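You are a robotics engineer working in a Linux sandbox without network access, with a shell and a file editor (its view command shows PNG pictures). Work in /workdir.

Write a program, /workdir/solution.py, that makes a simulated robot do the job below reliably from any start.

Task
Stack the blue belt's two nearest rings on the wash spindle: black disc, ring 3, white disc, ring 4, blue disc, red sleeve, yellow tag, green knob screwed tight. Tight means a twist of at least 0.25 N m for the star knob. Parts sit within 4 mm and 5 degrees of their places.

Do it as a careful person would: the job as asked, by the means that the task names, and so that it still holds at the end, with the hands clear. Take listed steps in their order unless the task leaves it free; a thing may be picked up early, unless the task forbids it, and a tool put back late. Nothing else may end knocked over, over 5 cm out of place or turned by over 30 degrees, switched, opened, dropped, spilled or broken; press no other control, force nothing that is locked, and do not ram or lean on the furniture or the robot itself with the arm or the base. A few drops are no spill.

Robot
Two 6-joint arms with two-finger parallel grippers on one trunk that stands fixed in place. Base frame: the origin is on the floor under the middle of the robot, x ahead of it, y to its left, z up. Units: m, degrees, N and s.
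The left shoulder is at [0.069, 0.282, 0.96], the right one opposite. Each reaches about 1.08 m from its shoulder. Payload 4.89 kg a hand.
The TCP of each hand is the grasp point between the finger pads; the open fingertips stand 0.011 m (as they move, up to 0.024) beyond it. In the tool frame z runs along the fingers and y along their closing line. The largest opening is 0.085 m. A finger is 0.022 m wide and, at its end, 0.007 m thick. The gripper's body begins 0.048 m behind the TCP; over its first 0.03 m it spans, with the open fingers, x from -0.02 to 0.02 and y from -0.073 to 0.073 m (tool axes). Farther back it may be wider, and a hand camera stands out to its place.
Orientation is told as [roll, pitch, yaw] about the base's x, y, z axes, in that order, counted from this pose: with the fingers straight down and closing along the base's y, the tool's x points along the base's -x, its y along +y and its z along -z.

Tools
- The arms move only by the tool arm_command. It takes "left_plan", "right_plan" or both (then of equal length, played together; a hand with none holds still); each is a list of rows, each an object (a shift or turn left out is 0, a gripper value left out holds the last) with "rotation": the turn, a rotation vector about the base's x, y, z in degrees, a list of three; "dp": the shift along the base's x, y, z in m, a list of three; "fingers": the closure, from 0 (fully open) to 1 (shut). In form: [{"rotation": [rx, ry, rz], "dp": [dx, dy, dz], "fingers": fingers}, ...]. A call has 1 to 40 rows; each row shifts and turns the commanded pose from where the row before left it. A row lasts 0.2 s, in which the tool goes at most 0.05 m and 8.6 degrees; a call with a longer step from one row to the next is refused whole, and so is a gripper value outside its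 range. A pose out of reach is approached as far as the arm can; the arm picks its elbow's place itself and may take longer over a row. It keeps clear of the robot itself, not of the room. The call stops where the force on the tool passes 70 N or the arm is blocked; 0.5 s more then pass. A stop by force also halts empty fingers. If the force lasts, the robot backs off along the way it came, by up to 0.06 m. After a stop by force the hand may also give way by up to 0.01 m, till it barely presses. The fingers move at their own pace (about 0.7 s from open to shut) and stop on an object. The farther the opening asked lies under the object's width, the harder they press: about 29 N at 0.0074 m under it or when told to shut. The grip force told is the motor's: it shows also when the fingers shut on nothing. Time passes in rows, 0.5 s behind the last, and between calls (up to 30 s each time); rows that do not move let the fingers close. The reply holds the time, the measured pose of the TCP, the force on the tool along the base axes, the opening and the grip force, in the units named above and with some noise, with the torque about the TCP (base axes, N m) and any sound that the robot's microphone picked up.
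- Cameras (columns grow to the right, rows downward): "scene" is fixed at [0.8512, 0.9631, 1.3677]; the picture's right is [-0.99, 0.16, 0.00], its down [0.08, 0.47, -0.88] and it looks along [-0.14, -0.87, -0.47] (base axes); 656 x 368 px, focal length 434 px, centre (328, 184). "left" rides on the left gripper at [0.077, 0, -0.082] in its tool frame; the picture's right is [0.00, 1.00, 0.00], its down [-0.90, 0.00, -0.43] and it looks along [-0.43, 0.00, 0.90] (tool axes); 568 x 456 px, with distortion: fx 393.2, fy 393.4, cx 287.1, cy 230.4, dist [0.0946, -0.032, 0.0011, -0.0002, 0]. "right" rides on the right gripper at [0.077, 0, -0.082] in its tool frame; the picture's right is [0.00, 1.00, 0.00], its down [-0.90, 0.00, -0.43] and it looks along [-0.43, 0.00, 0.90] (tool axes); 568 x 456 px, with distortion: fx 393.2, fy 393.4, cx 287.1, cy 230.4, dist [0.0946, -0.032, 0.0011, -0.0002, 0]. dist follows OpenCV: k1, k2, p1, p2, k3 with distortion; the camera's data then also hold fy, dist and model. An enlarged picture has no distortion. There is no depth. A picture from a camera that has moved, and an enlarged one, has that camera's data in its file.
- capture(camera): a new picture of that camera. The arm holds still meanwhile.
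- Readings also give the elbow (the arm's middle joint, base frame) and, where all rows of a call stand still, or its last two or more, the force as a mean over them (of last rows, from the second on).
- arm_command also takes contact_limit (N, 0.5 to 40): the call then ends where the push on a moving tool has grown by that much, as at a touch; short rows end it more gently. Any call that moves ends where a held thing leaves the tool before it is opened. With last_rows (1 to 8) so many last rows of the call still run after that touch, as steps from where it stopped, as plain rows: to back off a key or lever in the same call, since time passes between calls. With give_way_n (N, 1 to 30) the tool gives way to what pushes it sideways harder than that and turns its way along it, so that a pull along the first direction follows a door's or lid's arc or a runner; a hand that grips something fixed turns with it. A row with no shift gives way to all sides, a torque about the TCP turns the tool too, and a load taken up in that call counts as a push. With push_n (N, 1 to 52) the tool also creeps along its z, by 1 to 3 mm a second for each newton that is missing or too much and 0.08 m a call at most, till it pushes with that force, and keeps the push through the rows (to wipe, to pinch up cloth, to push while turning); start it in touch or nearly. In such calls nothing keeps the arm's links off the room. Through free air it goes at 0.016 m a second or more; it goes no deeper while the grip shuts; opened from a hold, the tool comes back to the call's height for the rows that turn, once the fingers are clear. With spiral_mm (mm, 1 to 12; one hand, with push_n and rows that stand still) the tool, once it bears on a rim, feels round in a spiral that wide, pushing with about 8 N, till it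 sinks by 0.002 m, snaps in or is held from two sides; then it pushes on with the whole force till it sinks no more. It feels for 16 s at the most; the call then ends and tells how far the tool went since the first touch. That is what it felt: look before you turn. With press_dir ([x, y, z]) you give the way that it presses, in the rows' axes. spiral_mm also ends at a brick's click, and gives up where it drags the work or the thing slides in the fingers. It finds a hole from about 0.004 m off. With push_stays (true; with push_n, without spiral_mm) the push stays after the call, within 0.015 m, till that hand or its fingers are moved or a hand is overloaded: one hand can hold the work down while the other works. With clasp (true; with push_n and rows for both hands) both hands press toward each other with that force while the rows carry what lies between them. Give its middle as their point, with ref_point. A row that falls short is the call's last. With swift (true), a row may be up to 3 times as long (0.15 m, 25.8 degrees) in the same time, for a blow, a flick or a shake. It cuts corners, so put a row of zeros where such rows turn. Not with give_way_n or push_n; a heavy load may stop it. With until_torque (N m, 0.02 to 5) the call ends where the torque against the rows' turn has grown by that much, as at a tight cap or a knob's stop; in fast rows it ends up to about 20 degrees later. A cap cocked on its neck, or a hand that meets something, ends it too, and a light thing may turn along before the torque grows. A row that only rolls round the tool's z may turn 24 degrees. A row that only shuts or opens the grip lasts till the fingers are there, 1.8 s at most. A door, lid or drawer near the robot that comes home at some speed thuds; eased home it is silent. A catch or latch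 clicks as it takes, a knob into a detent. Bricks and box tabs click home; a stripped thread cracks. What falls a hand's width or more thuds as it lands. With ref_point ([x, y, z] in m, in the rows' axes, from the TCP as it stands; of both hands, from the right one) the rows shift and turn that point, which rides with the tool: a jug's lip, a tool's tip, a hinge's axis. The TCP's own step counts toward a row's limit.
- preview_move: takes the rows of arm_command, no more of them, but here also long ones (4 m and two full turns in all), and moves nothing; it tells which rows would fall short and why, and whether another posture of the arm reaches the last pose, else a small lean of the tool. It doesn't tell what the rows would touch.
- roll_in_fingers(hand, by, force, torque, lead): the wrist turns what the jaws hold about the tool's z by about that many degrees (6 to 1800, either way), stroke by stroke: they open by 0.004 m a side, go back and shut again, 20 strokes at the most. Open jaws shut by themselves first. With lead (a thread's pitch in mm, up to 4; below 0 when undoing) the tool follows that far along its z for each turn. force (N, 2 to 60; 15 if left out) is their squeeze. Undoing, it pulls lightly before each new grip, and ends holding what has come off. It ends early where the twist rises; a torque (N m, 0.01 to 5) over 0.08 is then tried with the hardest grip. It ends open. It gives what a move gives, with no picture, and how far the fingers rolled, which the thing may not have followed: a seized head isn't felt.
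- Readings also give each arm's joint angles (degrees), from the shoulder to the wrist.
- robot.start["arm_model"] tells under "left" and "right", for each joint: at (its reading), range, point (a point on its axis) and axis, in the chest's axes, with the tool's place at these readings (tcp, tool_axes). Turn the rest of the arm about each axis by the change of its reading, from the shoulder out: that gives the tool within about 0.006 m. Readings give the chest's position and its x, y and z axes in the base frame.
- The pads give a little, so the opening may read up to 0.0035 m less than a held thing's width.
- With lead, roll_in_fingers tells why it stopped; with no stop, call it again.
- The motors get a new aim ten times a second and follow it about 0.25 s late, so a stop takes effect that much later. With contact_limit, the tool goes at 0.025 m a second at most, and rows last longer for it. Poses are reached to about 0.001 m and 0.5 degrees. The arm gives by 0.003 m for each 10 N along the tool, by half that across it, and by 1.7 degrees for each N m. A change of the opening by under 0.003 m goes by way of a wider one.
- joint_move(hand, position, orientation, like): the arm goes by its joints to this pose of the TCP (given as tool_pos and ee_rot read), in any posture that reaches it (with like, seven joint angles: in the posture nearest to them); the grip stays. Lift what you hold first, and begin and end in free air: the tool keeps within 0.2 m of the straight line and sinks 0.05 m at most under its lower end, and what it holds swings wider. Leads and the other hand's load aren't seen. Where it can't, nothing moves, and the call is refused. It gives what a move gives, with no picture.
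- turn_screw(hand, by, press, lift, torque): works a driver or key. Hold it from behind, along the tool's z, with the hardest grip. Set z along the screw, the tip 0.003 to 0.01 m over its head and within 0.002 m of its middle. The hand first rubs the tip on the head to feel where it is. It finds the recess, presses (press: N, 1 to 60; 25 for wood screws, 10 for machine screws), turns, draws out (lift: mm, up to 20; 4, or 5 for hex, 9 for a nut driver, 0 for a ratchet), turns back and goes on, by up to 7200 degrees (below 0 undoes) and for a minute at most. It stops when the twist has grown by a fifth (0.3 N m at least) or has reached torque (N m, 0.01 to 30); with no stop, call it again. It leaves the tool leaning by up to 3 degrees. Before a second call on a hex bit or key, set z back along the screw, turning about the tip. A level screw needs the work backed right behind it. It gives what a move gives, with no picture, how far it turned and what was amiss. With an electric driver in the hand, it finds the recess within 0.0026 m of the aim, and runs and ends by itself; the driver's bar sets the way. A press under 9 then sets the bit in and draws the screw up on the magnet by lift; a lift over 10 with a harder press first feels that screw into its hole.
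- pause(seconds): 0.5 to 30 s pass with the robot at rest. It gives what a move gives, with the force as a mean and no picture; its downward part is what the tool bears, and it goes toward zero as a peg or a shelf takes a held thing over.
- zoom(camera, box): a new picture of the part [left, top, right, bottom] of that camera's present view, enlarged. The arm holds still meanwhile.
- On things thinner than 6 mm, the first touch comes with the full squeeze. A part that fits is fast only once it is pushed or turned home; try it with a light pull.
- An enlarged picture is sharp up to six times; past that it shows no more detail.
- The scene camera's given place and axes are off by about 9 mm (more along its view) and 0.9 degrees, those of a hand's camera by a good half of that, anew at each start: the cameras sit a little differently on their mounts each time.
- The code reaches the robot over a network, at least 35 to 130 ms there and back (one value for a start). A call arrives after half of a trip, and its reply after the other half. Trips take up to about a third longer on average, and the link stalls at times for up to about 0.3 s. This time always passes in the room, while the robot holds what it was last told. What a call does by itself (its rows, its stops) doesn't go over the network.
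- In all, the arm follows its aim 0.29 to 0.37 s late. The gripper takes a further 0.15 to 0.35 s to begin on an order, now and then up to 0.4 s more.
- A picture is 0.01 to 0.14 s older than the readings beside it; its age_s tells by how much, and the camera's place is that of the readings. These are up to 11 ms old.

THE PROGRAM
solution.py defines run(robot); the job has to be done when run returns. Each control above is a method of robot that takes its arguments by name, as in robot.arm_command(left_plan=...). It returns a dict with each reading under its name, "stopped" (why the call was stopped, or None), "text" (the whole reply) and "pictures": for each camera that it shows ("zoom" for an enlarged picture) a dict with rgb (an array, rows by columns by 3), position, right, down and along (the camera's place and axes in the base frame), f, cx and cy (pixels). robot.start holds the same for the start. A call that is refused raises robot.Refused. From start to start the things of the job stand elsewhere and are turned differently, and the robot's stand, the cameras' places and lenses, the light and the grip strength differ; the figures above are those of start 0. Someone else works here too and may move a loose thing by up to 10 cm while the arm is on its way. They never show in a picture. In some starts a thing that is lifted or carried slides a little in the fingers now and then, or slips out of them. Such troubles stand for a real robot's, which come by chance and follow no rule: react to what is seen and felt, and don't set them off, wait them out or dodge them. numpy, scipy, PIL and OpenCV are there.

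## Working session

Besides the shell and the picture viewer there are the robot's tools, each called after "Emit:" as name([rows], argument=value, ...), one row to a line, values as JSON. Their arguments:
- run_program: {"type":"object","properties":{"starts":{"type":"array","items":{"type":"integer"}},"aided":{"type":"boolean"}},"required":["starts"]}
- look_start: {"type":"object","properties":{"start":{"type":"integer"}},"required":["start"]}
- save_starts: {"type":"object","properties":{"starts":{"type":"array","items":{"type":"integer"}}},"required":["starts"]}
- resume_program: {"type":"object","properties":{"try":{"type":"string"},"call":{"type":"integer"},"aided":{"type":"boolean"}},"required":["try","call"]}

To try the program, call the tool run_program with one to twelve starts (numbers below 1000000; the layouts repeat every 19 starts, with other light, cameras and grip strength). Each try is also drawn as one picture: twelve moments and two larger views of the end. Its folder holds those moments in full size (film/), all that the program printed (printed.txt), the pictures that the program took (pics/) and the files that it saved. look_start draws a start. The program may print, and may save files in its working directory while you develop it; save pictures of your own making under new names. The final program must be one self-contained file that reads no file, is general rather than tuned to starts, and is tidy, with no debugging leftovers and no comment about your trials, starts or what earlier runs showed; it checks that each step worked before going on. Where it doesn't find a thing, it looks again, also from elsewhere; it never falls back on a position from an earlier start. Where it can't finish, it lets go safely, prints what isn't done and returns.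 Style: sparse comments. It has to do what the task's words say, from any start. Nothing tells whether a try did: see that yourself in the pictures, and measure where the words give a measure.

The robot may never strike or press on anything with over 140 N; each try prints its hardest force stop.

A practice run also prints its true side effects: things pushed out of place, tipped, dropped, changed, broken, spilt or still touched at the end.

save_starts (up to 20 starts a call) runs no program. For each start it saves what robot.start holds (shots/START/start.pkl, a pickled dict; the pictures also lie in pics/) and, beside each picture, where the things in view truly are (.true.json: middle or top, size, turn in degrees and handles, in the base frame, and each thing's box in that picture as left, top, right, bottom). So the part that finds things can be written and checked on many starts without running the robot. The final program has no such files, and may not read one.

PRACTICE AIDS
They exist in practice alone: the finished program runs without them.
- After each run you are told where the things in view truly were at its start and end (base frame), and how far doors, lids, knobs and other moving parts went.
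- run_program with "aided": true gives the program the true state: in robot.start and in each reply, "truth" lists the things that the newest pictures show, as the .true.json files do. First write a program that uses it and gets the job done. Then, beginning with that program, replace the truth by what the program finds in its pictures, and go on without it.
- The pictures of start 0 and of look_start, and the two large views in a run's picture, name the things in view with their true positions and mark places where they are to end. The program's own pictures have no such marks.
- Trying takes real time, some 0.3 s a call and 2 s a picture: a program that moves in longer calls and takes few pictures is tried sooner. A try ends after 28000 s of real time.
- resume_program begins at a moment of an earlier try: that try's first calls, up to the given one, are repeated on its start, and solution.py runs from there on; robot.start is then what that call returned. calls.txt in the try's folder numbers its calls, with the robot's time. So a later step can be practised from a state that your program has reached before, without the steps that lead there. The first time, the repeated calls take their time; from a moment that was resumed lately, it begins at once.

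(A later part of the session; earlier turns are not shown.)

```bash
cd /workdir; for s in 18 8 4 12; do echo "=== $s"; grep -E "spiral|!|MOVED|roll|>>|on spindle|SET DOWN|rings" runs/015_start$s/log.txt | cut -c1-230; done; ls runs/015_start4
```

```text
=== 18
[56 117] rings [[825.3, -336.0, 879.4], [1026.5, -328.3, 879.4]] belt [765.3, -309.5, 879.4]
[84 176]   on spindle black disc -0.7 sup 0.91 err [0.1, -0.5, -0.6] tilt 0
[110 231]   on spindle ring 3 -1.8 sup 0.97 err [0.2, -1.1, -0.6] tilt 0
[132 290]   spiral h 46.1 off [0.5, -0.2] None
[141 301]   on spindle white disc 0.0 sup 0.91 err [-0.3, 0.5, -0.6] tilt 0
[167 354]   on spindle ring 4 0.1 sup 0.76 err [-1.0, -1.3, -0.6] tilt 0
[189 407]   spiral h 71.6 off [-0.5, 0.4] stopped in row 3 (left hand): it sank and bears again, or is held from two sides; the commanded pose is now the measured one
[195 414]   on spindle blue disc -0.2 sup 0.72 err [1.3, -0.7, -0.9] tilt 0
[213 459]   spiral h 104.4 off [-0.1, 0.3] stopped in row 3 (left hand): it sank and bears again, or is held from two sides; the commanded pose is now the measured one
[219 466]   on spindle red sleeve -0.2 sup 0.76 err [0.2, -0.1, -0.6] tilt 0
[230 495]   ! arm_command stopped in row 10 (left hand): the held thing left the tool; the commanded pose is now the measured one []
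[230 495] >> Trying again: stopped in row 10 (left hand): the held thing left the tool; the commanded pose is now the measured one.
[240 515]   on spindle yellow tag None sup 0.17 err [239.2, -238.1, 123.4] tilt 0
[242 517]   MOVED {'yellow tag': ([11.4, -25.1, -0.0], 'err [-0.4, 0.6, -0.6] tilt 0')}
[268 568]   on spindle yellow tag 0.8 sup 0.83 err [-1.1, -0.5, -0.6] tilt 0
[280 598] SET DOWN [0.629 0.049 0.799]
[310 672]   spiral h 142.5 off [-0.7, 0.6] stopped in row 3 (right hand): it sank and bears again, or is held from two sides; the commanded pose is now the measured one
[311 743]   roll {'hand': 'right', 'by': 1440, 'force': 15, 'torque': 0.4, 'lead': 1.5} None ['fingers rolled: 1200.0', 'strokes: 7'] [[0.803, -0.1712, 0.9655], 0.0585, [-0.1, 0.3, -1.2]]
[312 743]   on spindle green knob 4.4 sup 0.87 err [0.2, -0.4, -4.6] tilt 0
[314 812]   roll {'hand': 'right', 'by': 1440, 'force': 15, 'torque': 0.4, 'lead': 1.5} None ['fingers rolled: 900.0', 'strokes: 6'] [[0.803, -0.1712, 0.9625], 0.0585, [0.3, -0.3, -0.2]]
[315 812]   on spindle green knob 0.5 sup 0.92 err [0.2, -0.4, -0.6] tilt 0
[317 850]   ! roll_in_fingers the twist at the wrist rose to the torque asked for []
[317 850]   roll {'hand': 'right', 'by': 1440, 'force': 15, 'torque': 0.4, 'lead': 1.5} the twist at the wrist rose to the torque asked for ['fingers rolled: 181.0', 'strokes: 4', 'stopped: the twist at the wrist rose to the torqu
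[318 850]   on spindle green knob -0.1 sup 0.83 err [1.2, 0.6, -0.6] tilt 0
[323 860]   on spindle green knob 0.2 sup 0.76 err [1.2, 0.6, -0.6] tilt 0
[327 870] >> All parts are stacked and the knob is tight.
=== 8
[52 110] rings [[807.4, -260.8, 879.2], [913.2, -262.4, 879.2]] belt [717.0, -259.3, 879.2]
[78 174]   spiral h 47.1 off [-0.1, -0.2] None
[88 189]   on spindle black disc 0.7 sup 0.96 err [0.8, 0.3, -0.8] tilt 0
[116 251]   on spindle ring 3 -2.1 sup 0.95 err [-0.2, -1.3, -0.8] tilt 0
[140 313]   spiral h 46.0 off [0.1, -0.3] None
[149 324]   on spindle white disc 0.8 sup 0.89 err [0.7, -0.4, -0.8] tilt 0
[162 354]   ! arm_command stopped in row 5 (right hand): the held thing left the tool; the commanded pose is now the measured one []
[162 354] >> Trying again: stopped in row 5 (right hand): the held thing left the tool; the commanded pose is now the measured one.
[169 366]   on spindle ring 4 None sup 0.23 err [0.7, -1.4, 31.2] tilt 0
[198 423]   on spindle ring 4 -1.7 sup 0.94 err [0.1, -1.7, -0.8] tilt 0
[222 479]   spiral h 70.8 off [0.4, -0.9] stopped in row 3 (right hand): it sank and bears again, or is held from two sides; the commanded pose is now the measured one
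[228 485]   on spindle blue disc -0.9 sup 0.77 err [-0.1, -0.3, -1.0] tilt 0
[254 545]   on spindle red sleeve 0.6 sup 0.83 err [0.6, 0.4, -0.8] tilt 0
[273 604]   spiral h 125.5 off [0.0, -0.9] None
[279 611]   on spindle yellow tag 0.5 sup 0.84 err [0.6, 1.0, -0.8] tilt 0
[297 721]   roll {'hand': 'left', 'by': 1440, 'force': 15, 'torque': 0.4, 'lead': 1.5} None ['fingers rolled: 1030.0', 'strokes: 7'] [[0.6778, -0.096, 0.9688], 0.0579, [-0.1, -0.8, -0.1]]
[298 721]   on spindle green knob 5.7 sup 0.85 err [0.4, -0.1, -5.7] tilt 0
[300 790]   roll {'hand': 'left', 'by': 1440, 'force': 15, 'torque': 0.4, 'lead': 1.5} None ['fingers rolled: 900.0', 'strokes: 6'] [[0.6776, -0.097, 0.9664], 0.0579, [-0.3, 0.4, -0.2]]
[301 790]   on spindle green knob 1.8 sup 0.80 err [0.4, -0.1, -1.7] tilt 0
[303 829]   ! roll_in_fingers the twist at the wrist rose to the torque asked for []
[303 829]   roll {'hand': 'left', 'by': 1440, 'force': 15, 'torque': 0.4, 'lead': 1.5} the twist at the wrist rose to the torque asked for ['fingers rolled: 252.0', 'strokes: 4', 'stopped: the twist at the wrist rose to the torque
[304 829]   on spindle green knob 0.5 sup 0.81 err [0.4, -0.1, -0.7] tilt 0
[309 836]   on spindle green knob 0.8 sup 0.76 err [0.4, -0.1, -0.7] tilt 0
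[313 846] >> All parts are stacked and the knob is tight.
=== 4
[48 94] rings [[799.5, -207.6, 879.5], [984.0, -173.5, 879.4]] belt [716.7, -208.2, 879.4]
[75 155]   on spindle black disc 0.4 sup 0.86 err [0.2, 0.7, -0.6] tilt 0
[88 185]   ! arm_command stopped in row 9 (right hand): the held thing left the tool; the commanded pose is now the measured one []
[88 185] >> Trying again: stopped in row 9 (right hand): the held thing left the tool; the commanded pose is now the measured one.
[95 195]   on spindle ring 3 None sup 0.17 err [-224.8, 138.7, -54.6] tilt 0
[97 198]   MOVED {'ring 3': ([9.4, -1.8, 0.0], 'err [-0.1, 0.6, -0.5] tilt 0')}
[122 250]   on spindle ring 3 -1.3 sup 0.96 err [-0.1, 1.5, -0.6] tilt 0
[151 314]   on spindle white disc 1.6 sup 0.88 err [0.5, 1.0, -0.6] tilt 0
[177 369]   on spindle ring 4 -0.7 sup 0.97 err [1.2, -0.3, -0.6] tilt 0
[205 428]   on spindle blue disc -0.2 sup 0.79 err [0.2, 0.9, -0.8] tilt 0
[233 481]   on spindle red sleeve -0.1 sup 0.81 err [0.8, -0.2, -0.6] tilt 0
[256 531]   on spindle yellow tag 0.0 sup 0.88 err [-0.3, 0.4, -0.6] tilt 0
[266 562]   ! arm_command stopped in row 10 (left hand): the held thing left the tool; the commanded pose is now the measured one ['heard: thud']
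[266 562] >> Trying again: stopped in row 10 (left hand): the held thing left the tool; the commanded pose is now the measured one.
[273 578]   on spindle green knob None sup 0.20 err [114.7, -352.6, 133.4] tilt 0
[276 586]   MOVED {'green knob': ([-12.7, 16.0, 0.0], 'err [1.0, 0.1, -0.6] tilt 0')}
[294 690]   roll {'hand': 'right', 'by': 1440, 'force': 15, 'torque': 0.4, 'lead': 1.5} None ['fingers rolled: 1000.0', 'strokes: 6'] [[0.5838, -0.071, 0.9653], 0.0587, [-0.3, 0.2, -0.6]]
[295 690]   on spindle green knob 4.8 sup 0.88 err [0.3, -0.7, -5.6] tilt 0
[297 758]   roll {'hand': 'right', 'by': 1440, 'force': 15, 'torque': 0.4, 'lead': 1.5} None ['fingers rolled: 900.0', 'strokes: 6'] [[0.5834, -0.0717, 0.9628], 0.0587, [0.1, -0.6, 0.5]]
[298 758]   on spindle green knob 0.9 sup 0.89 err [0.3, -0.7, -1.6] tilt 0
[300 798]   ! roll_in_fingers the twist at the wrist rose to the torque asked for []
[300 798]   roll {'hand': 'right', 'by': 1440, 'force': 15, 'torque': 0.4, 'lead': 1.5} the twist at the wrist rose to the torque asked for ['fingers rolled: 283.0', 'strokes: 4', 'stopped: the twist at the wrist rose to the torqu
[301 798]   on spindle green knob 0.1 sup 0.74 err [0.3, -0.7, -0.6] tilt 0
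[306 808]   on spindle green knob 0.3 sup 0.77 err [0.3, -0.7, -0.6] tilt 0
[310 817] >> All parts are stacked and the knob is tight.
=== 12
[52 106] rings [[823.1, -308.4, 879.4], [1014.9, -309.6, 879.3]] belt [716.7, -308.6, 879.3]
[75 163]   spiral h 46.3 off [-0.0, 1.0] None
[79 185]   spiral h 21.3 off [-1.1, 1.2] None
[85 194]   on spindle black disc -0.2 sup 0.84 err [0.5, -2.2, -0.7] tilt 0
[113 252]   on spindle ring 3 -1.3 sup 0.99 err [-0.0, -0.1, -0.7] tilt 0
[138 304]   on spindle white disc 0.4 sup 0.88 err [-1.1, -0.1, -0.7] tilt 0
[151 333]   ! arm_command stopped in row 14 (right hand): the held thing left the tool; the commanded pose is now the measured one []
[151 333] >> Trying again: stopped in row 14 (right hand): the held thing left the tool; the commanded pose is now the measured one.
[158 343]   on spindle ring 4 None sup 0.30 err [-0.1, -0.1, 31.3] tilt 0
[160 346]   MOVED {'ring 4': ([-83.4, 31.8, -0.0], 'err [-0.5, -0.1, -0.7] tilt 0')}
[188 398]   on spindle ring 4 -0.9 sup 0.97 err [-0.9, -1.1, -0.7] tilt 0
[209 449]   spiral h 72.6 off [-0.6, -0.9] stopped in row 3 (left hand): it sank and bears again, or is held from two sides; the commanded pose is now the measured one
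[215 455]   on spindle blue disc 0.3 sup 0.85 err [0.5, -0.7, -0.9] tilt 0
[234 501]   spiral h 104.0 off [0.1, -0.1] stopped in row 3 (right hand): it sank and bears again, or is held from two sides; the commanded pose is now the measured one
[240 507]   on spindle red sleeve -0.2 sup 0.84 err [-0.5, 0.2, -0.7] tilt 0
[258 555]   spiral h 124.7 off [-0.9, 1.0] stopped in row 3 (left hand): it sank and bears again, or is held from two sides; the commanded pose is now the measured one
[264 562]   on spindle yellow tag 1.4 sup 0.79 err [0.7, -1.1, -0.7] tilt 0
[283 609]   spiral h 142.1 off [-0.8, -0.1] stopped in row 3 (right hand): it sank and bears again, or is held from two sides; the commanded pose is now the measured one
[284 675]   roll {'hand': 'right', 'by': 1440, 'force': 15, 'torque': 0.4, 'lead': 1.5} None ['fingers rolled: 900.0', 'strokes: 6'] [[0.6321, -0.1347, 0.9665], 0.0587, [0.3, 0.1, 0.0]]
[285 675]   on spindle green knob 5.2 sup 0.85 err [0.5, 0.1, -5.7] tilt 0
[287 744]   roll {'hand': 'right', 'by': 1440, 'force': 15, 'torque': 0.4, 'lead': 1.5} None ['fingers rolled: 900.0', 'strokes: 6'] [[0.6324, -0.1348, 0.9616], 0.0577, [0.6, 1.4, -0.1]]
[288 744]   on spindle green knob 1.6 sup 0.88 err [0.5, 0.1, -1.7] tilt 0
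[290 795]   ! roll_in_fingers the twist at the wrist rose to the torque asked for []
[290 795]   roll {'hand': 'right', 'by': 1440, 'force': 15, 'torque': 0.4, 'lead': 1.5} the twist at the wrist rose to the torque asked for ['fingers rolled: 381.0', 'strokes: 5', 'stopped: the twist at the wrist rose to the torqu
[291 795]   on spindle green knob -0.2 sup 0.71 err [0.5, 0.1, -0.7] tilt 0
[296 805]   on spindle green knob 0.2 sup 0.79 err [0.5, 0.1, -0.7] tilt 0
[300 814] >> All parts are stacked and the knob is tight.
calls.txt
data.pkl
film
film.png
log.txt
pics
printed.txt
solution.py
```

View /workdir/runs/015_start4/film.png

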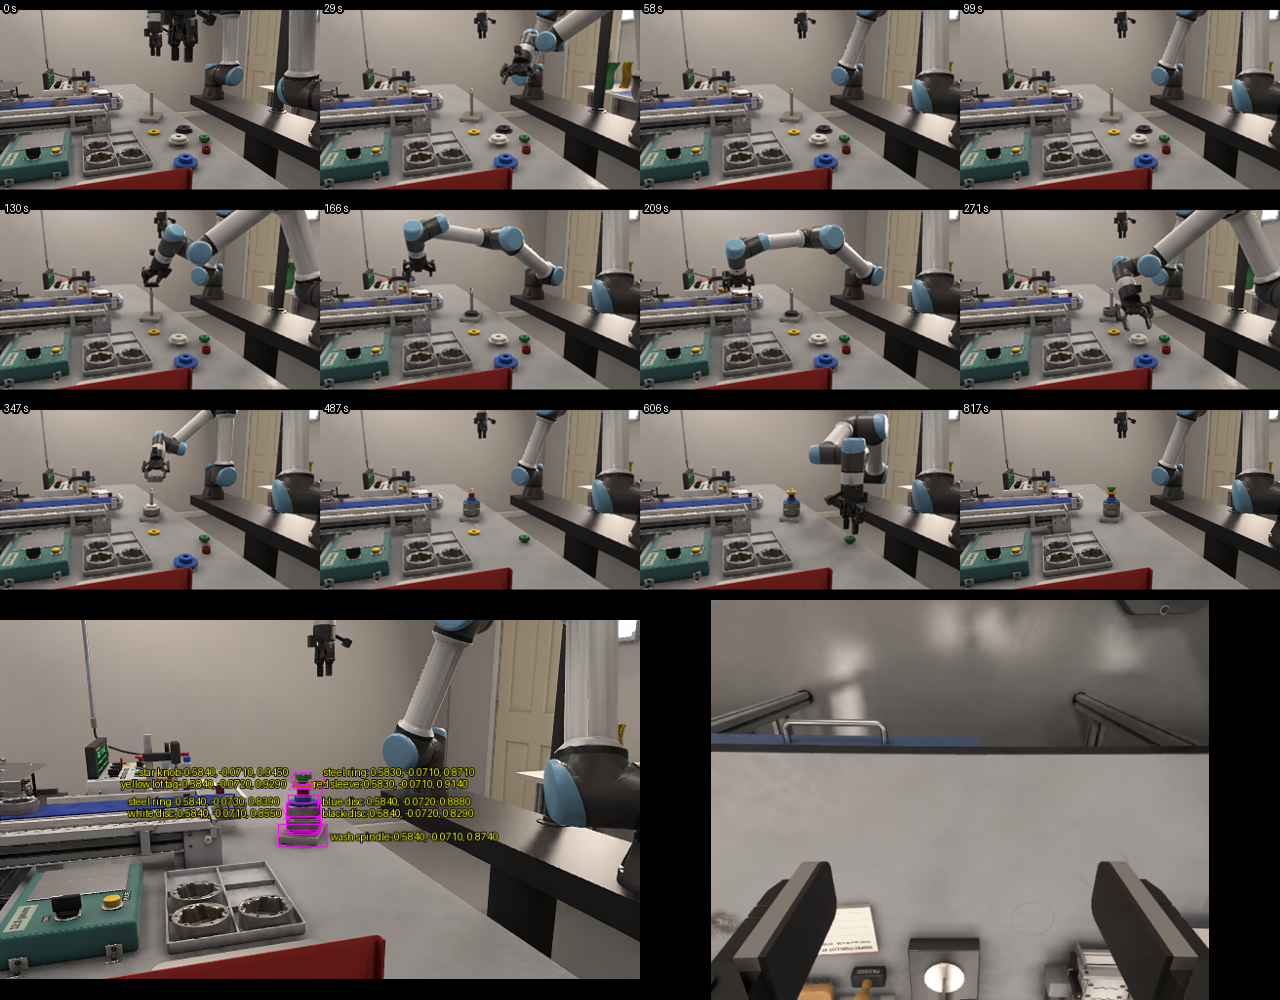

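```bash
cd /workdir; cat runs/015_start4/printed.txt; sed -n 1,400p runs/015_start4/calls.txt | sed -n 255,275p | cut -c1-220; cat layouts.txt | head -40
```

```text
88 Trying again: stopped in row 9 (right hand): the held thing left the tool; the commanded pose is now the measu
266 Trying again: stopped in row 10 (left hand): the held thing left the tool; the commanded pose is now the measu
310 All parts are stacked and the knob is tight.
255 531.5 s capture
256 531.6 s zoom
257 536.9 s arm_command
258 542.2 s arm_command
259 543.6 s arm_command
260 543.7 s capture
261 551.7 s arm_command
262 551.8 s capture
263 555.2 s arm_command
264 557.2 s arm_command
265 559.3 s arm_command
266 561.9 s arm_command
267 563.8 s arm_command
268 565.4 s arm_command
269 570.7 s arm_command
270 575.1 s arm_command
271 575.2 s capture
272 577.8 s arm_command
273 577.9 s capture
274 582.3 s arm_command
275 585.7 s arm_command
--- 0 [0.5694, 0.3205, 1.0766] [0.54, -0.1502, 1.1247] [0.0, 0.0, 0.0] [0.0, 0.0, 0.0] [-0.0, -0.0001, 0.9599] [0.8512 0.9631 1.3677] [-0.1427 -0.869  -0.4739] 433.9 393.2 [ 0.0946 -0.032   0.0011 -0.0002  0.    ] (456, 568, 3)
   wash [0.756, -0.109, 0.874] 116.0 | black [0.605, 0.231, 0.809] -125.0 | white [0.688, 0.065, 0.815] -25.0 | blue [0.738, 0.184, 0.816] 145.0 | red [0.689, 0.284, 0.81] 128.0 | yellow [0.673, 0.451, 0.805] -177.0 | steel [0.938, -0.208, 0.893] -17.0 | steel [1.045, -0.21, 0.893] -65.0 | star [0.788, 0.357, 0.811] 154.0 | steel [0.909, 0.343, 0.818] -90.0
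--- 1 [0.6327, 0.3461, 1.0631] [0.5473, -0.1204, 1.115] [0.0, 0.0, 0.0] [0.0, 0.0, 0.0] [0.0001, -0.0002, 0.9602] [1.4845 0.3887 1.2918] [-0.8864 -0.3238 -0.3309] 505.5 393.2 [ 0.0946 -0.032   0.0011 -0.0002  0.    ] (456, 568, 3)
   wash [0.666, -0.019, 0.874] 170.0 | black [0.491, 0.167, 0.809] -22.0 | white [0.635, 0.144, 0.815] -82.0 | blue [0.628, 0.322, 0.816] -95.0 | red [0.602, 0.487, 0.81] 148.0 | yellow [0.518, 0.418, 0.805] 68.0 | steel [0.797, -0.151, 0.893] -19.0 | steel [0.904, -0.163, 0.893] -69.0 | star [0.539, 0.261, 0.811] -78.0 | steel [0.759, 0.393, 0.818] -90.0 | parts [0.805, 0.3, 0.809] -90.0 | steel [0.852, 0.3, 0.818] -22.0 | steel [0.852, 0.393, 0.818] -39.0 | bench [0.81, 0.57, 0.809] -90.0
--- 2 [0.6751, 0.3709, 1.0943] [0.572, -0.248, 1.1498] [0.0, 0.0, 0.0] [0.0, 0.0, 0.0] [0.0001, -0.0001, 0.96] [ 1.2432 -0.7048  1.1874] [-0.637   0.7118 -0.296 ] 505.5 393.2 [ 0.0946 -0.032   0.0011 -0.0002  0.    ] (456, 568, 3)
   wash [0.717, -0.145, 0.874] 43.0 | black [0.69, 0.084, 0.809] -142.0 | white [0.805, -0.007, 0.815] -15.0 | blue [0.734, 0.216, 0.816] -123.0 | red [0.597, 0.332, 0.81] -170.0 | yellow [0.606, 0.223, 0.805] -92.0 | steel [0.901, -0.257, 0.893] -18.0 | steel [0.995, -0.261, 0.893] -65.0 | star [0.693, 0.349, 0.811] 105.0 | steel [0.859, 0.293, 0.818] -90.0 | bench [0.91, 0.47, 0.809] -90.0 | steel [0.952, 0.293, 0.818] -39.0 | parts [0.905, 0.2, 0.809] -90.0 | steel [0.952, 0.2, 0.818] -22.0
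--- 3 [0.5213, 0.3153, 1.0751] [0.5174, -0.2163, 1.0764] [0.0, 0.0, 0.0] [0.0, 0.0, 0.0] [0.0, 0.0, 0.9599] [1.4487 0.5724 1.2169] [-0.7558 -0.5891 -0.2859] 505.5 393.2 [ 0.0946 -0.032   0.0011 -0.0002  0.    ] (456, 568, 3)
   wash [0.829, -0.049, 0.874] 131.0 | black [0.555, 0.174, 0.809] -145.0 | white [0.615, 0.049, 0.815] 161.0 | blue [0.744, 0.213, 0.816] -75.0 | red [0.752, 0.387, 0.81] 59.0 | yellow [0.75, 0.121, 0.805] 148.0 | steel [0.9, -0.207, 0.893] -17.0 | steel [0.995, -0.211, 0.893] -65.0 | star [0.643, 0.3, 0.811] -81.0 | steel [0.859, 0.343, 0.818] -90.0
--- 4 [0.6279, 0.3878, 1.1074] [0.5283, -0.1868, 1.1008] [0.0, 0.0, 0.0] [0.1, 0.0, 0.0] [0.0001, 0.0001, 0.9602] [0.884  1.0043 1.1364] [-0.2905 -0.9339 -0.2086] 505.5 393.2 [ 0.0946 -0.032   0.0011 -0.0002  0.    ] (456, 568, 3)
   wash [0.583, -0.071, 0.874] 62.0 | black [0.506, 0.135, 0.809] -36.0 | white [0.578, 0.255, 0.815] 8.0 | blue [0.621, 0.416, 0.816] -179.0 | red [0.52, 0.35, 0.81] -179.0 | yellow [0.63, 0.125, 0.805] 170.0 | steel [0.799, -0.208, 0.893] -16.0 | steel [0.983, -0.174, 0.893] -60.0 | star [0.482, 0.265, 0.811] 78.0 | steel [0.759, 0.343, 0.818] -90.0 | steel [0.852, 0.343, 0.818] -39.0 | bench [0.81, 0.52, 0.809] -90.0 | parts [0.805, 0.25, 0.809] -90.0 | steel [0.852, 0.25, 0.818] -22.0
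--- 5 [0.4931, 0.2669, 1.1298] [0.5541, -0.2209, 1.0661] [0.0, 0.0, 0.0] [0.0, 0.0, 0.0] [-0.0002, 0.0002, 0.9601] [1.0067 0.8766 1.2327] [-0.4291 -0.8427 -0.3253] 505.5 393.2 [ 0.0946 -0.032   0.0011 -0.0002  0.    ] (456, 568, 3)
   wash [0.654, -0.13, 0.874] 141.0 | black [0.572, 0.27, 0.809] 152.0 | white [0.586, 0.067, 0.815] 83.0 | blue [0.69, 0.181, 0.816] -71.0 | red [0.55, 0.368, 0.81] 86.0 | yellow [0.542, 0.174, 0.805] -109.0 | steel [0.829, -0.273, 0.893] 12.0 | steel [0.945, -0.26, 0.893] -65.0 | star [0.693, 0.372, 0.811] -46.0 | steel [0.809, 0.293, 0.818] -90.0
--- 6 [0.543, 0.1397, 1.0651] [0.6636, -0.4536, 1.1054] [0.0, 0.0, 0.0] [0.0, 0.0, -0.1] [-0.0, -0.0001, 0.96] [1.1042 0.7407 1.2644] [-0.4579 -0.8129 -0.3598] 505.5 393.2 [ 0.0946 -0.032   0.0011 -0.0002  0.    ] (456, 568, 3)
   wash [0.688, -0.264, 0.874] 2.0 | black [0.612, 0.33, 0.809] 71.0 | white [0.65, -0.001, 0.815] -110.0 | blue [0.725, 0.272, 0.816] 14.0 | red [0.606, 0.206, 0.81] 119.0 | yellow [0.744, 0.013, 0.805] 139.0 | steel [0.907, -0.31, 0.893] -20.0 | steel [0.995, -0.311, 0.893] -65.0 | star [0.638, 0.137, 0.811] -62.0 | steel [0.859, 0.243, 0.818] -90.0 | parts [0.905, 0.15, 0.809] -90.0
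--- 7 [0.6346, 0.4133, 1.0612] [0.5235, -0.2008, 1.1449] [0.0, 0.0, 0.0] [0.0, 0.0, 0.0] [0.0001, 0.0, 0.9599] [ 0.4263 -0.7716  1.3797] [ 0.2724  0.8532 -0.4448] 505.5 393.2 [ 0.0946 -0.032   0.0011 -0.0002  0.    ] (456, 568, 3)
   wash [0.614, -0.048, 0.874] -45.0 | black [0.586, 0.156, 0.809] 57.0 | white [0.77, 0.047, 0.815] -84.0 | blue [0.655, 0.27, 0.816] -114.0 | red [0.496, 0.164, 0.81] -20.0 | yellow [0.56, 0.328, 0.805] 83.0 | steel [0.851, -0.203, 0.893] -20.0 | steel [0.977, -0.205, 0.893] -68.0 | star [0.581, 0.401, 0.811] 12.0 | steel [0.809, 0.343, 0.818] -90.0 | bench [0.86, 0.52, 0.809] -90.0 | steel [0.902, 0.343, 0.818] -39.0 | parts [0.855, 0.25, 0.809] -90.0 | steel [0.902, 0.25, 0.818] -22.0
--- 8 [0.4847, 0.2818, 1.1666] [0.5259, -0.1937, 1.1368] [0.0, 0.0, 0.0] [0.0, 0.0, 0.0] [-0.0002, -0.0, 0.96] [ 0.745  -0.8541  1.1866] [-0.0281  0.9688 -0.2461] 505.5 393.2 [ 0.0946 -0.032   0.0011 -0.0002  0.    ] (456, 568, 3)
   wash [0.678, -0.097, 0.874] 76.0 | black [0.51, -0.017, 0.809] -85.0 | white [0.585, 0.103, 0.815] -80.0 | blue [0.557, 0.225, 0.816] -74.0 | red [0.602, 0.381, 0.81] 13.0 | yellow [0.467, 0.301, 0.805] -177.0 | steel [0.807, -0.26, 0.893] -20.0 | steel [0.913, -0.262, 0.893] -65.0 | star [0.643, 0.279, 0.811] 116.0 | steel [0.759, 0.293, 0.818] -90.0
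--- 9 [0.6531, 0.3437, 1.1116] [0.5549, -0.2108, 1.1117] [0.0, 0.0, 0.0] [0.0, 0.0, 0.0] [0.0001, -0.0001, 0.9601] [1.3329 0.5818 1.3159] [-0.7403 -0.5656 -0.3633] 505.5 393.2 [ 0.0946 -0.032   0.0011 -0.0002  0.    ] (456, 568, 3)
   wash [0.574, -0.105, 0.874] 20.0 | black [0.451, 0.155, 0.809] -97.0 | white [0.544, 0.03, 0.815] -17.0 | blue [0.588, 0.325, 0.816] -96.0 | red [0.542, 0.423, 0.81] 49.0 | yellow [0.609, 0.184, 0.805] 8.0 | steel [0.768, -0.216, 0.893] -22.0 | steel [0.915, -0.187, 0.893] 150.0 | star [0.466, 0.325, 0.811] 28.0 | steel [0.709, 0.343, 0.818] -90.0 | steel [0.802, 0.343, 0.818] -39.0 | parts [0.755, 0.25, 0.809] -90.0 | steel [0.802, 0.25, 0.818] -22.0 | bench [0.76, 0.52, 0.809] -90.0
--- 10 [0.5467, 0.1239, 1.1061] [0.4973, -0.3932, 1.071] [0.0, 0.0, 0.0] [-0.1, 0.0, 0.0] [0.0001, 0.0002, 0.9599] [ 1.2132 -0.8566  1.1921] [-0.615   0.7434 -0.263 ] 505.5 393.2 [ 0.0946 -0.032   0.0011 -0.0002  0.    ] (456, 568, 3)
   wash [0.663, -0.411, 0.874] 102.0 | black [0.737, -0.085, 0.809] -1.0 | white [0.609, 0.202, 0.815] -18.0 | blue [0.709, 0.126, 0.816] -90.0 | red [0.524, 0.174, 0.81] -141.0 | yellow [0.577, 0.061, 0.805] 16.0 | steel [0.84, -0.305, 0.893] -15.0 | steel [0.987, -0.286, 0.893] -145.0 | star [0.559, -0.11, 0.811] 35.0 | steel [0.809, 0.243, 0.818] -90.0 | parts [0.855, 0.15, 0.809] -90.0
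--- 11 [0.5469, 0.3304, 1.1591] [0.5378, -0.1581, 1.0943] [0.0, 0.0, 0.0] [0.1, 0.0, 0.0] [0.0001, -0.0001, 0.9601] [1.4644 0.4025 1.3233] [-0.8387 -0.3966 -0.3731] 505.5 393.2 [ 0.0946 -0.032   0.0011 -0.0002  0.    ] (456, 568, 3)
   wash [0.578, -0.097, 0.874] -93.0 | black [0.507, 0.095, 0.809] 145.0 | white [0.625, 0.077, 0.815] 130.0 | blue [0.481, 0.362, 0.816] 180.0 | red [0.618, 0.308, 0.81] -163.0 | yellow [0.631, 0.429, 0.805] -141.0 | steel [0.796, -0.21, 0.893] -23.0 | steel [0.917, -0.216, 0.893] -65.0 | star [0.502, 0.269, 0.811] -54.0 | steel [0.759, 0.343, 0.818] -90.0 | parts [0.805, 0.25, 0.809] -90.0
--- 12 [0.5656, 0.2077, 1.0928] [0.5137, -0.2243, 1.1634] [0.0, 0.0, 0.0] [0.0, 0.0, 0.0] [0.0001, 0.0, 0.9599] [0.1156 0.7529 1.1464] [ 0.4729 -0.8398 -0.2666] 487.3 393.2 [ 0.0946 -0.032   0.0011 -0.0002  0.    ] (456, 568, 3)
   wash [0.633, -0.136, 0.874] -131.0 | black [0.51, 0.035, 0.809] -102.0 | white [0.6, 0.152, 0.815] -108.0 | blue [0.501, 0.345, 0.816] -82.0 | red [0.609, 0.064, 0.81] 8.0 | yellow [0.477, 0.132, 0.805] 31.0 | steel [0.823, -0.308, 0.893] -21.0 | steel [1.014, -0.31, 0.893] -159.0 | star [0.612, -0.003, 0.811] -149.0 | steel [0.759, 0.243, 0.818] -90.0 | parts [0.805, 0.15, 0.809] -90.0 | steel [0.852, 0.243, 0.818] -39.0 | steel [0.852, 0.15, 0.818] -22.0 | bench [0.81, 0.42, 0.809] -90.0
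--- 13 [0.5306, 0.1812, 1.1233] [0.5241, -0.1981, 1.1252] [0.0, 0.0, 0.0] [0.1, -0.1, 0.0] [0.0, 0.0, 0.96] [1.4862 0.0422 1.3006] [-0.9262 -0.1473 -0.3471] 505.5 393.2 [ 0.0946 -0.032   0.0011 -0.0002  0.    ] (456, 568, 3)
   wash [0.534, -0.158, 0.874] 56.0 | black [0.436, 0.043, 0.809] 42.0 | white [0.55, 0.037, 0.815] -36.0 | blue [0.605, 0.195, 0.816] -99.0 | red [0.528, 0.215, 0.81] 176.0 | yellow [0.453, 0.226, 0.805] -66.0 | steel [0.759, -0.299, 0.893] 10.0 | steel [0.882, -0.31, 0.893] 112.0 | star [0.462, 0.334, 0.811] 40.0 | steel [0.709, 0.243, 0.818] -90.0 | parts [0.755, 0.15, 0.809] -90.0 | steel [0.802, 0.15, 0.818] -22.0 | steel [0.802, 0.243, 0.818] -39.0
--- 14 [0.6167, 0.4898, 1.1123] [0.4633, -0.1021, 1.1574] [0.0, 0.0, 0.0] [0.0, 0.0, 0.0] [0.0, -0.0001, 0.96] [1.4544 0.1198 1.3251] [-0.9196 -0.0256 -0.392 ] 505.5 393.2 [ 0.0946 -0.032   0.0011 -0.0002  0.    ] (456, 568, 3)
   wash [0.557, 0.015, 0.874] -96.0 | black [0.465, 0.174, 0.809] 155.0 | white [0.58, 0.189, 0.815] 91.0 | blue [0.455, 0.522, 0.816] 94.0 | red [0.478, 0.324, 0.81] -176.0 | yellow [0.539, 0.467, 0.805] -93.0 | steel [0.74, -0.162, 0.893] -20.0 | steel [0.845, -0.16, 0.893] -65.0 | star [0.602, 0.301, 0.811] -124.0 | steel [0.709, 0.393, 0.818] -90.0 | bench [0.76, 0.57, 0.809] -90.0 | steel [0.802, 0.393, 0.818] -39.0 | parts [0.755, 0.3, 0.809] -90.0 | steel [0.802, 0.3, 0.818] -22.0
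--- 15 [0.5505, 0.231, 1.0772] [0.5163, -0.2179, 1.1137] [0.0, 0.0, 0.0] [0.1, 0.0, 0.0] [0.0001, 0.0002, 0.96] [ 1.3584 -0.4206  1.3161] [-0.7737  0.4295 -0.4658] 484.3 393.2 [ 0.0946 -0.032   0.0011 -0.0002  0.    ] (456, 568, 3)
   wash [0.591, -0.189, 0.874] -108.0 | black [0.48, -0.035, 0.809] 103.0 | white [0.639, -0.031, 0.815] -12.0 | blue [0.628, 0.154, 0.816] -100.0 | red [0.633, 0.362, 0.81] -15.0 | yellow [0.496, 0.094, 0.805] 167.0 | steel [0.789, -0.265, 0.893] -22.0 | steel [0.895, -0.26, 0.893] -65.0 | star [0.602, 0.267, 0.811] -22.0 | steel [0.759, 0.293, 0.818] -90.0 | parts [0.805, 0.2, 0.809] -90.0 | steel [0.852, 0.2, 0.818] -22.0 | steel [0.852, 0.293, 0.818] -39.0 | bench [0.81, 0.47, 0.809] -90.0
--- 16 [0.591, 0.3294, 1.1292] [0.5141, -0.223, 1.0752] [0.0, 0.0, 0.0] [0.0, 0.0, 0.0] [-0.0001, -0.0001, 0.9602] [0.1259 0.6886 1.2039] [ 0.6373 -0.7021 -0.3176] 474.6 393.2 [ 0.0946 -0.032   0.0011 -0.0002  0.    ] (456, 568, 3)
   wash [0.738, -0.094, 0.874] -1.0 | black [0.584, 0.159, 0.809] 84.0 | white [0.697, 0.061, 0.815] -19.0 | blue [0.73, 0.189, 0.816] -113.0 | red [0.685, 0.386, 0.81] 115.0 | yellow [0.573, 0.303, 0.805] -61.0 | steel [0.92, -0.258, 0.893] -21.0 | steel [1.044, -0.256, 0.893] -152.0 | star [0.659, 0.31, 0.811] -137.0 | steel [0.859, 0.293, 0.818] -90.0
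--- 17 [0.663, 0.2779, 1.0937] [0.6594, -0.3938, 1.1144] [0.0, 0.0, 0.0] [-0.1, 0.0, 0.0] [-0.0, -0.0, 0.9601] [1.6671 0.3442 1.1604] [-0.8594 -0.473  -0.1942] 505.5 393.2 [ 0.0946 -0.032   0.0011 -0.0002  0.    ] (456, 568, 3)
   wash [0.74, -0.242, 0.874] 32.0 | black [0.651, -0.106, 0.809] -112.0 | white [0.79, -0.089, 0.815] 110.0 | blue [0.684, 0.148, 0.816] -60.0 | red [0.814, 0.125, 0.81] 126.0 | yellow [0.68, 0.299, 0.805] -106.0 | steel [0.961, -0.339, 0.893] 2.0 | steel [1.11, -0.384, 0.893] 5.0 | star [0.798, 0.302, 0.811] -169.0 | steel [0.909, 0.193, 0.818] -90.0 | bench [0.96, 0.37, 0.809] -90.0 | steel [1.002, 0.193, 0.818] -39.0 | parts [0.955, 0.1, 0.809] -90.0
--- 18 [0.534, 0.1712, 1.1275] [0.5159, -0.2184, 1.1222] [0.0, 0.0, 0.0] [0.1, 0.0, 0.0] [0.0002, -0.0001, 0.9599] [0.8619 0.873  1.3142] [-0.233  -0.889  -0.3943] 495.1 393.2 [ 0.0946 -0.032   0.0011 -0.0002  0.    ] (456, 568, 3)
   wash [0.803, -0.171, 0.874] 142.0 | black [0.621, -0.096, 0.809] 29.0 | white [0.697, 0.016, 0.815] 53.0 | blue [0.67, 0.161, 0.816] -119.0 | red [0.543, 0.159, 0.81] 141.0 | yellow [0.552, 0.092, 0.805] 94.0 | steel [0.826, -0.336, 0.893] -41.0 | steel [1.026, -0.328, 0.893] -57.0 | star [0.637, 0.307, 0.811] 113.0 | steel [0.809, 0.243, 0.818] -90.0
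```

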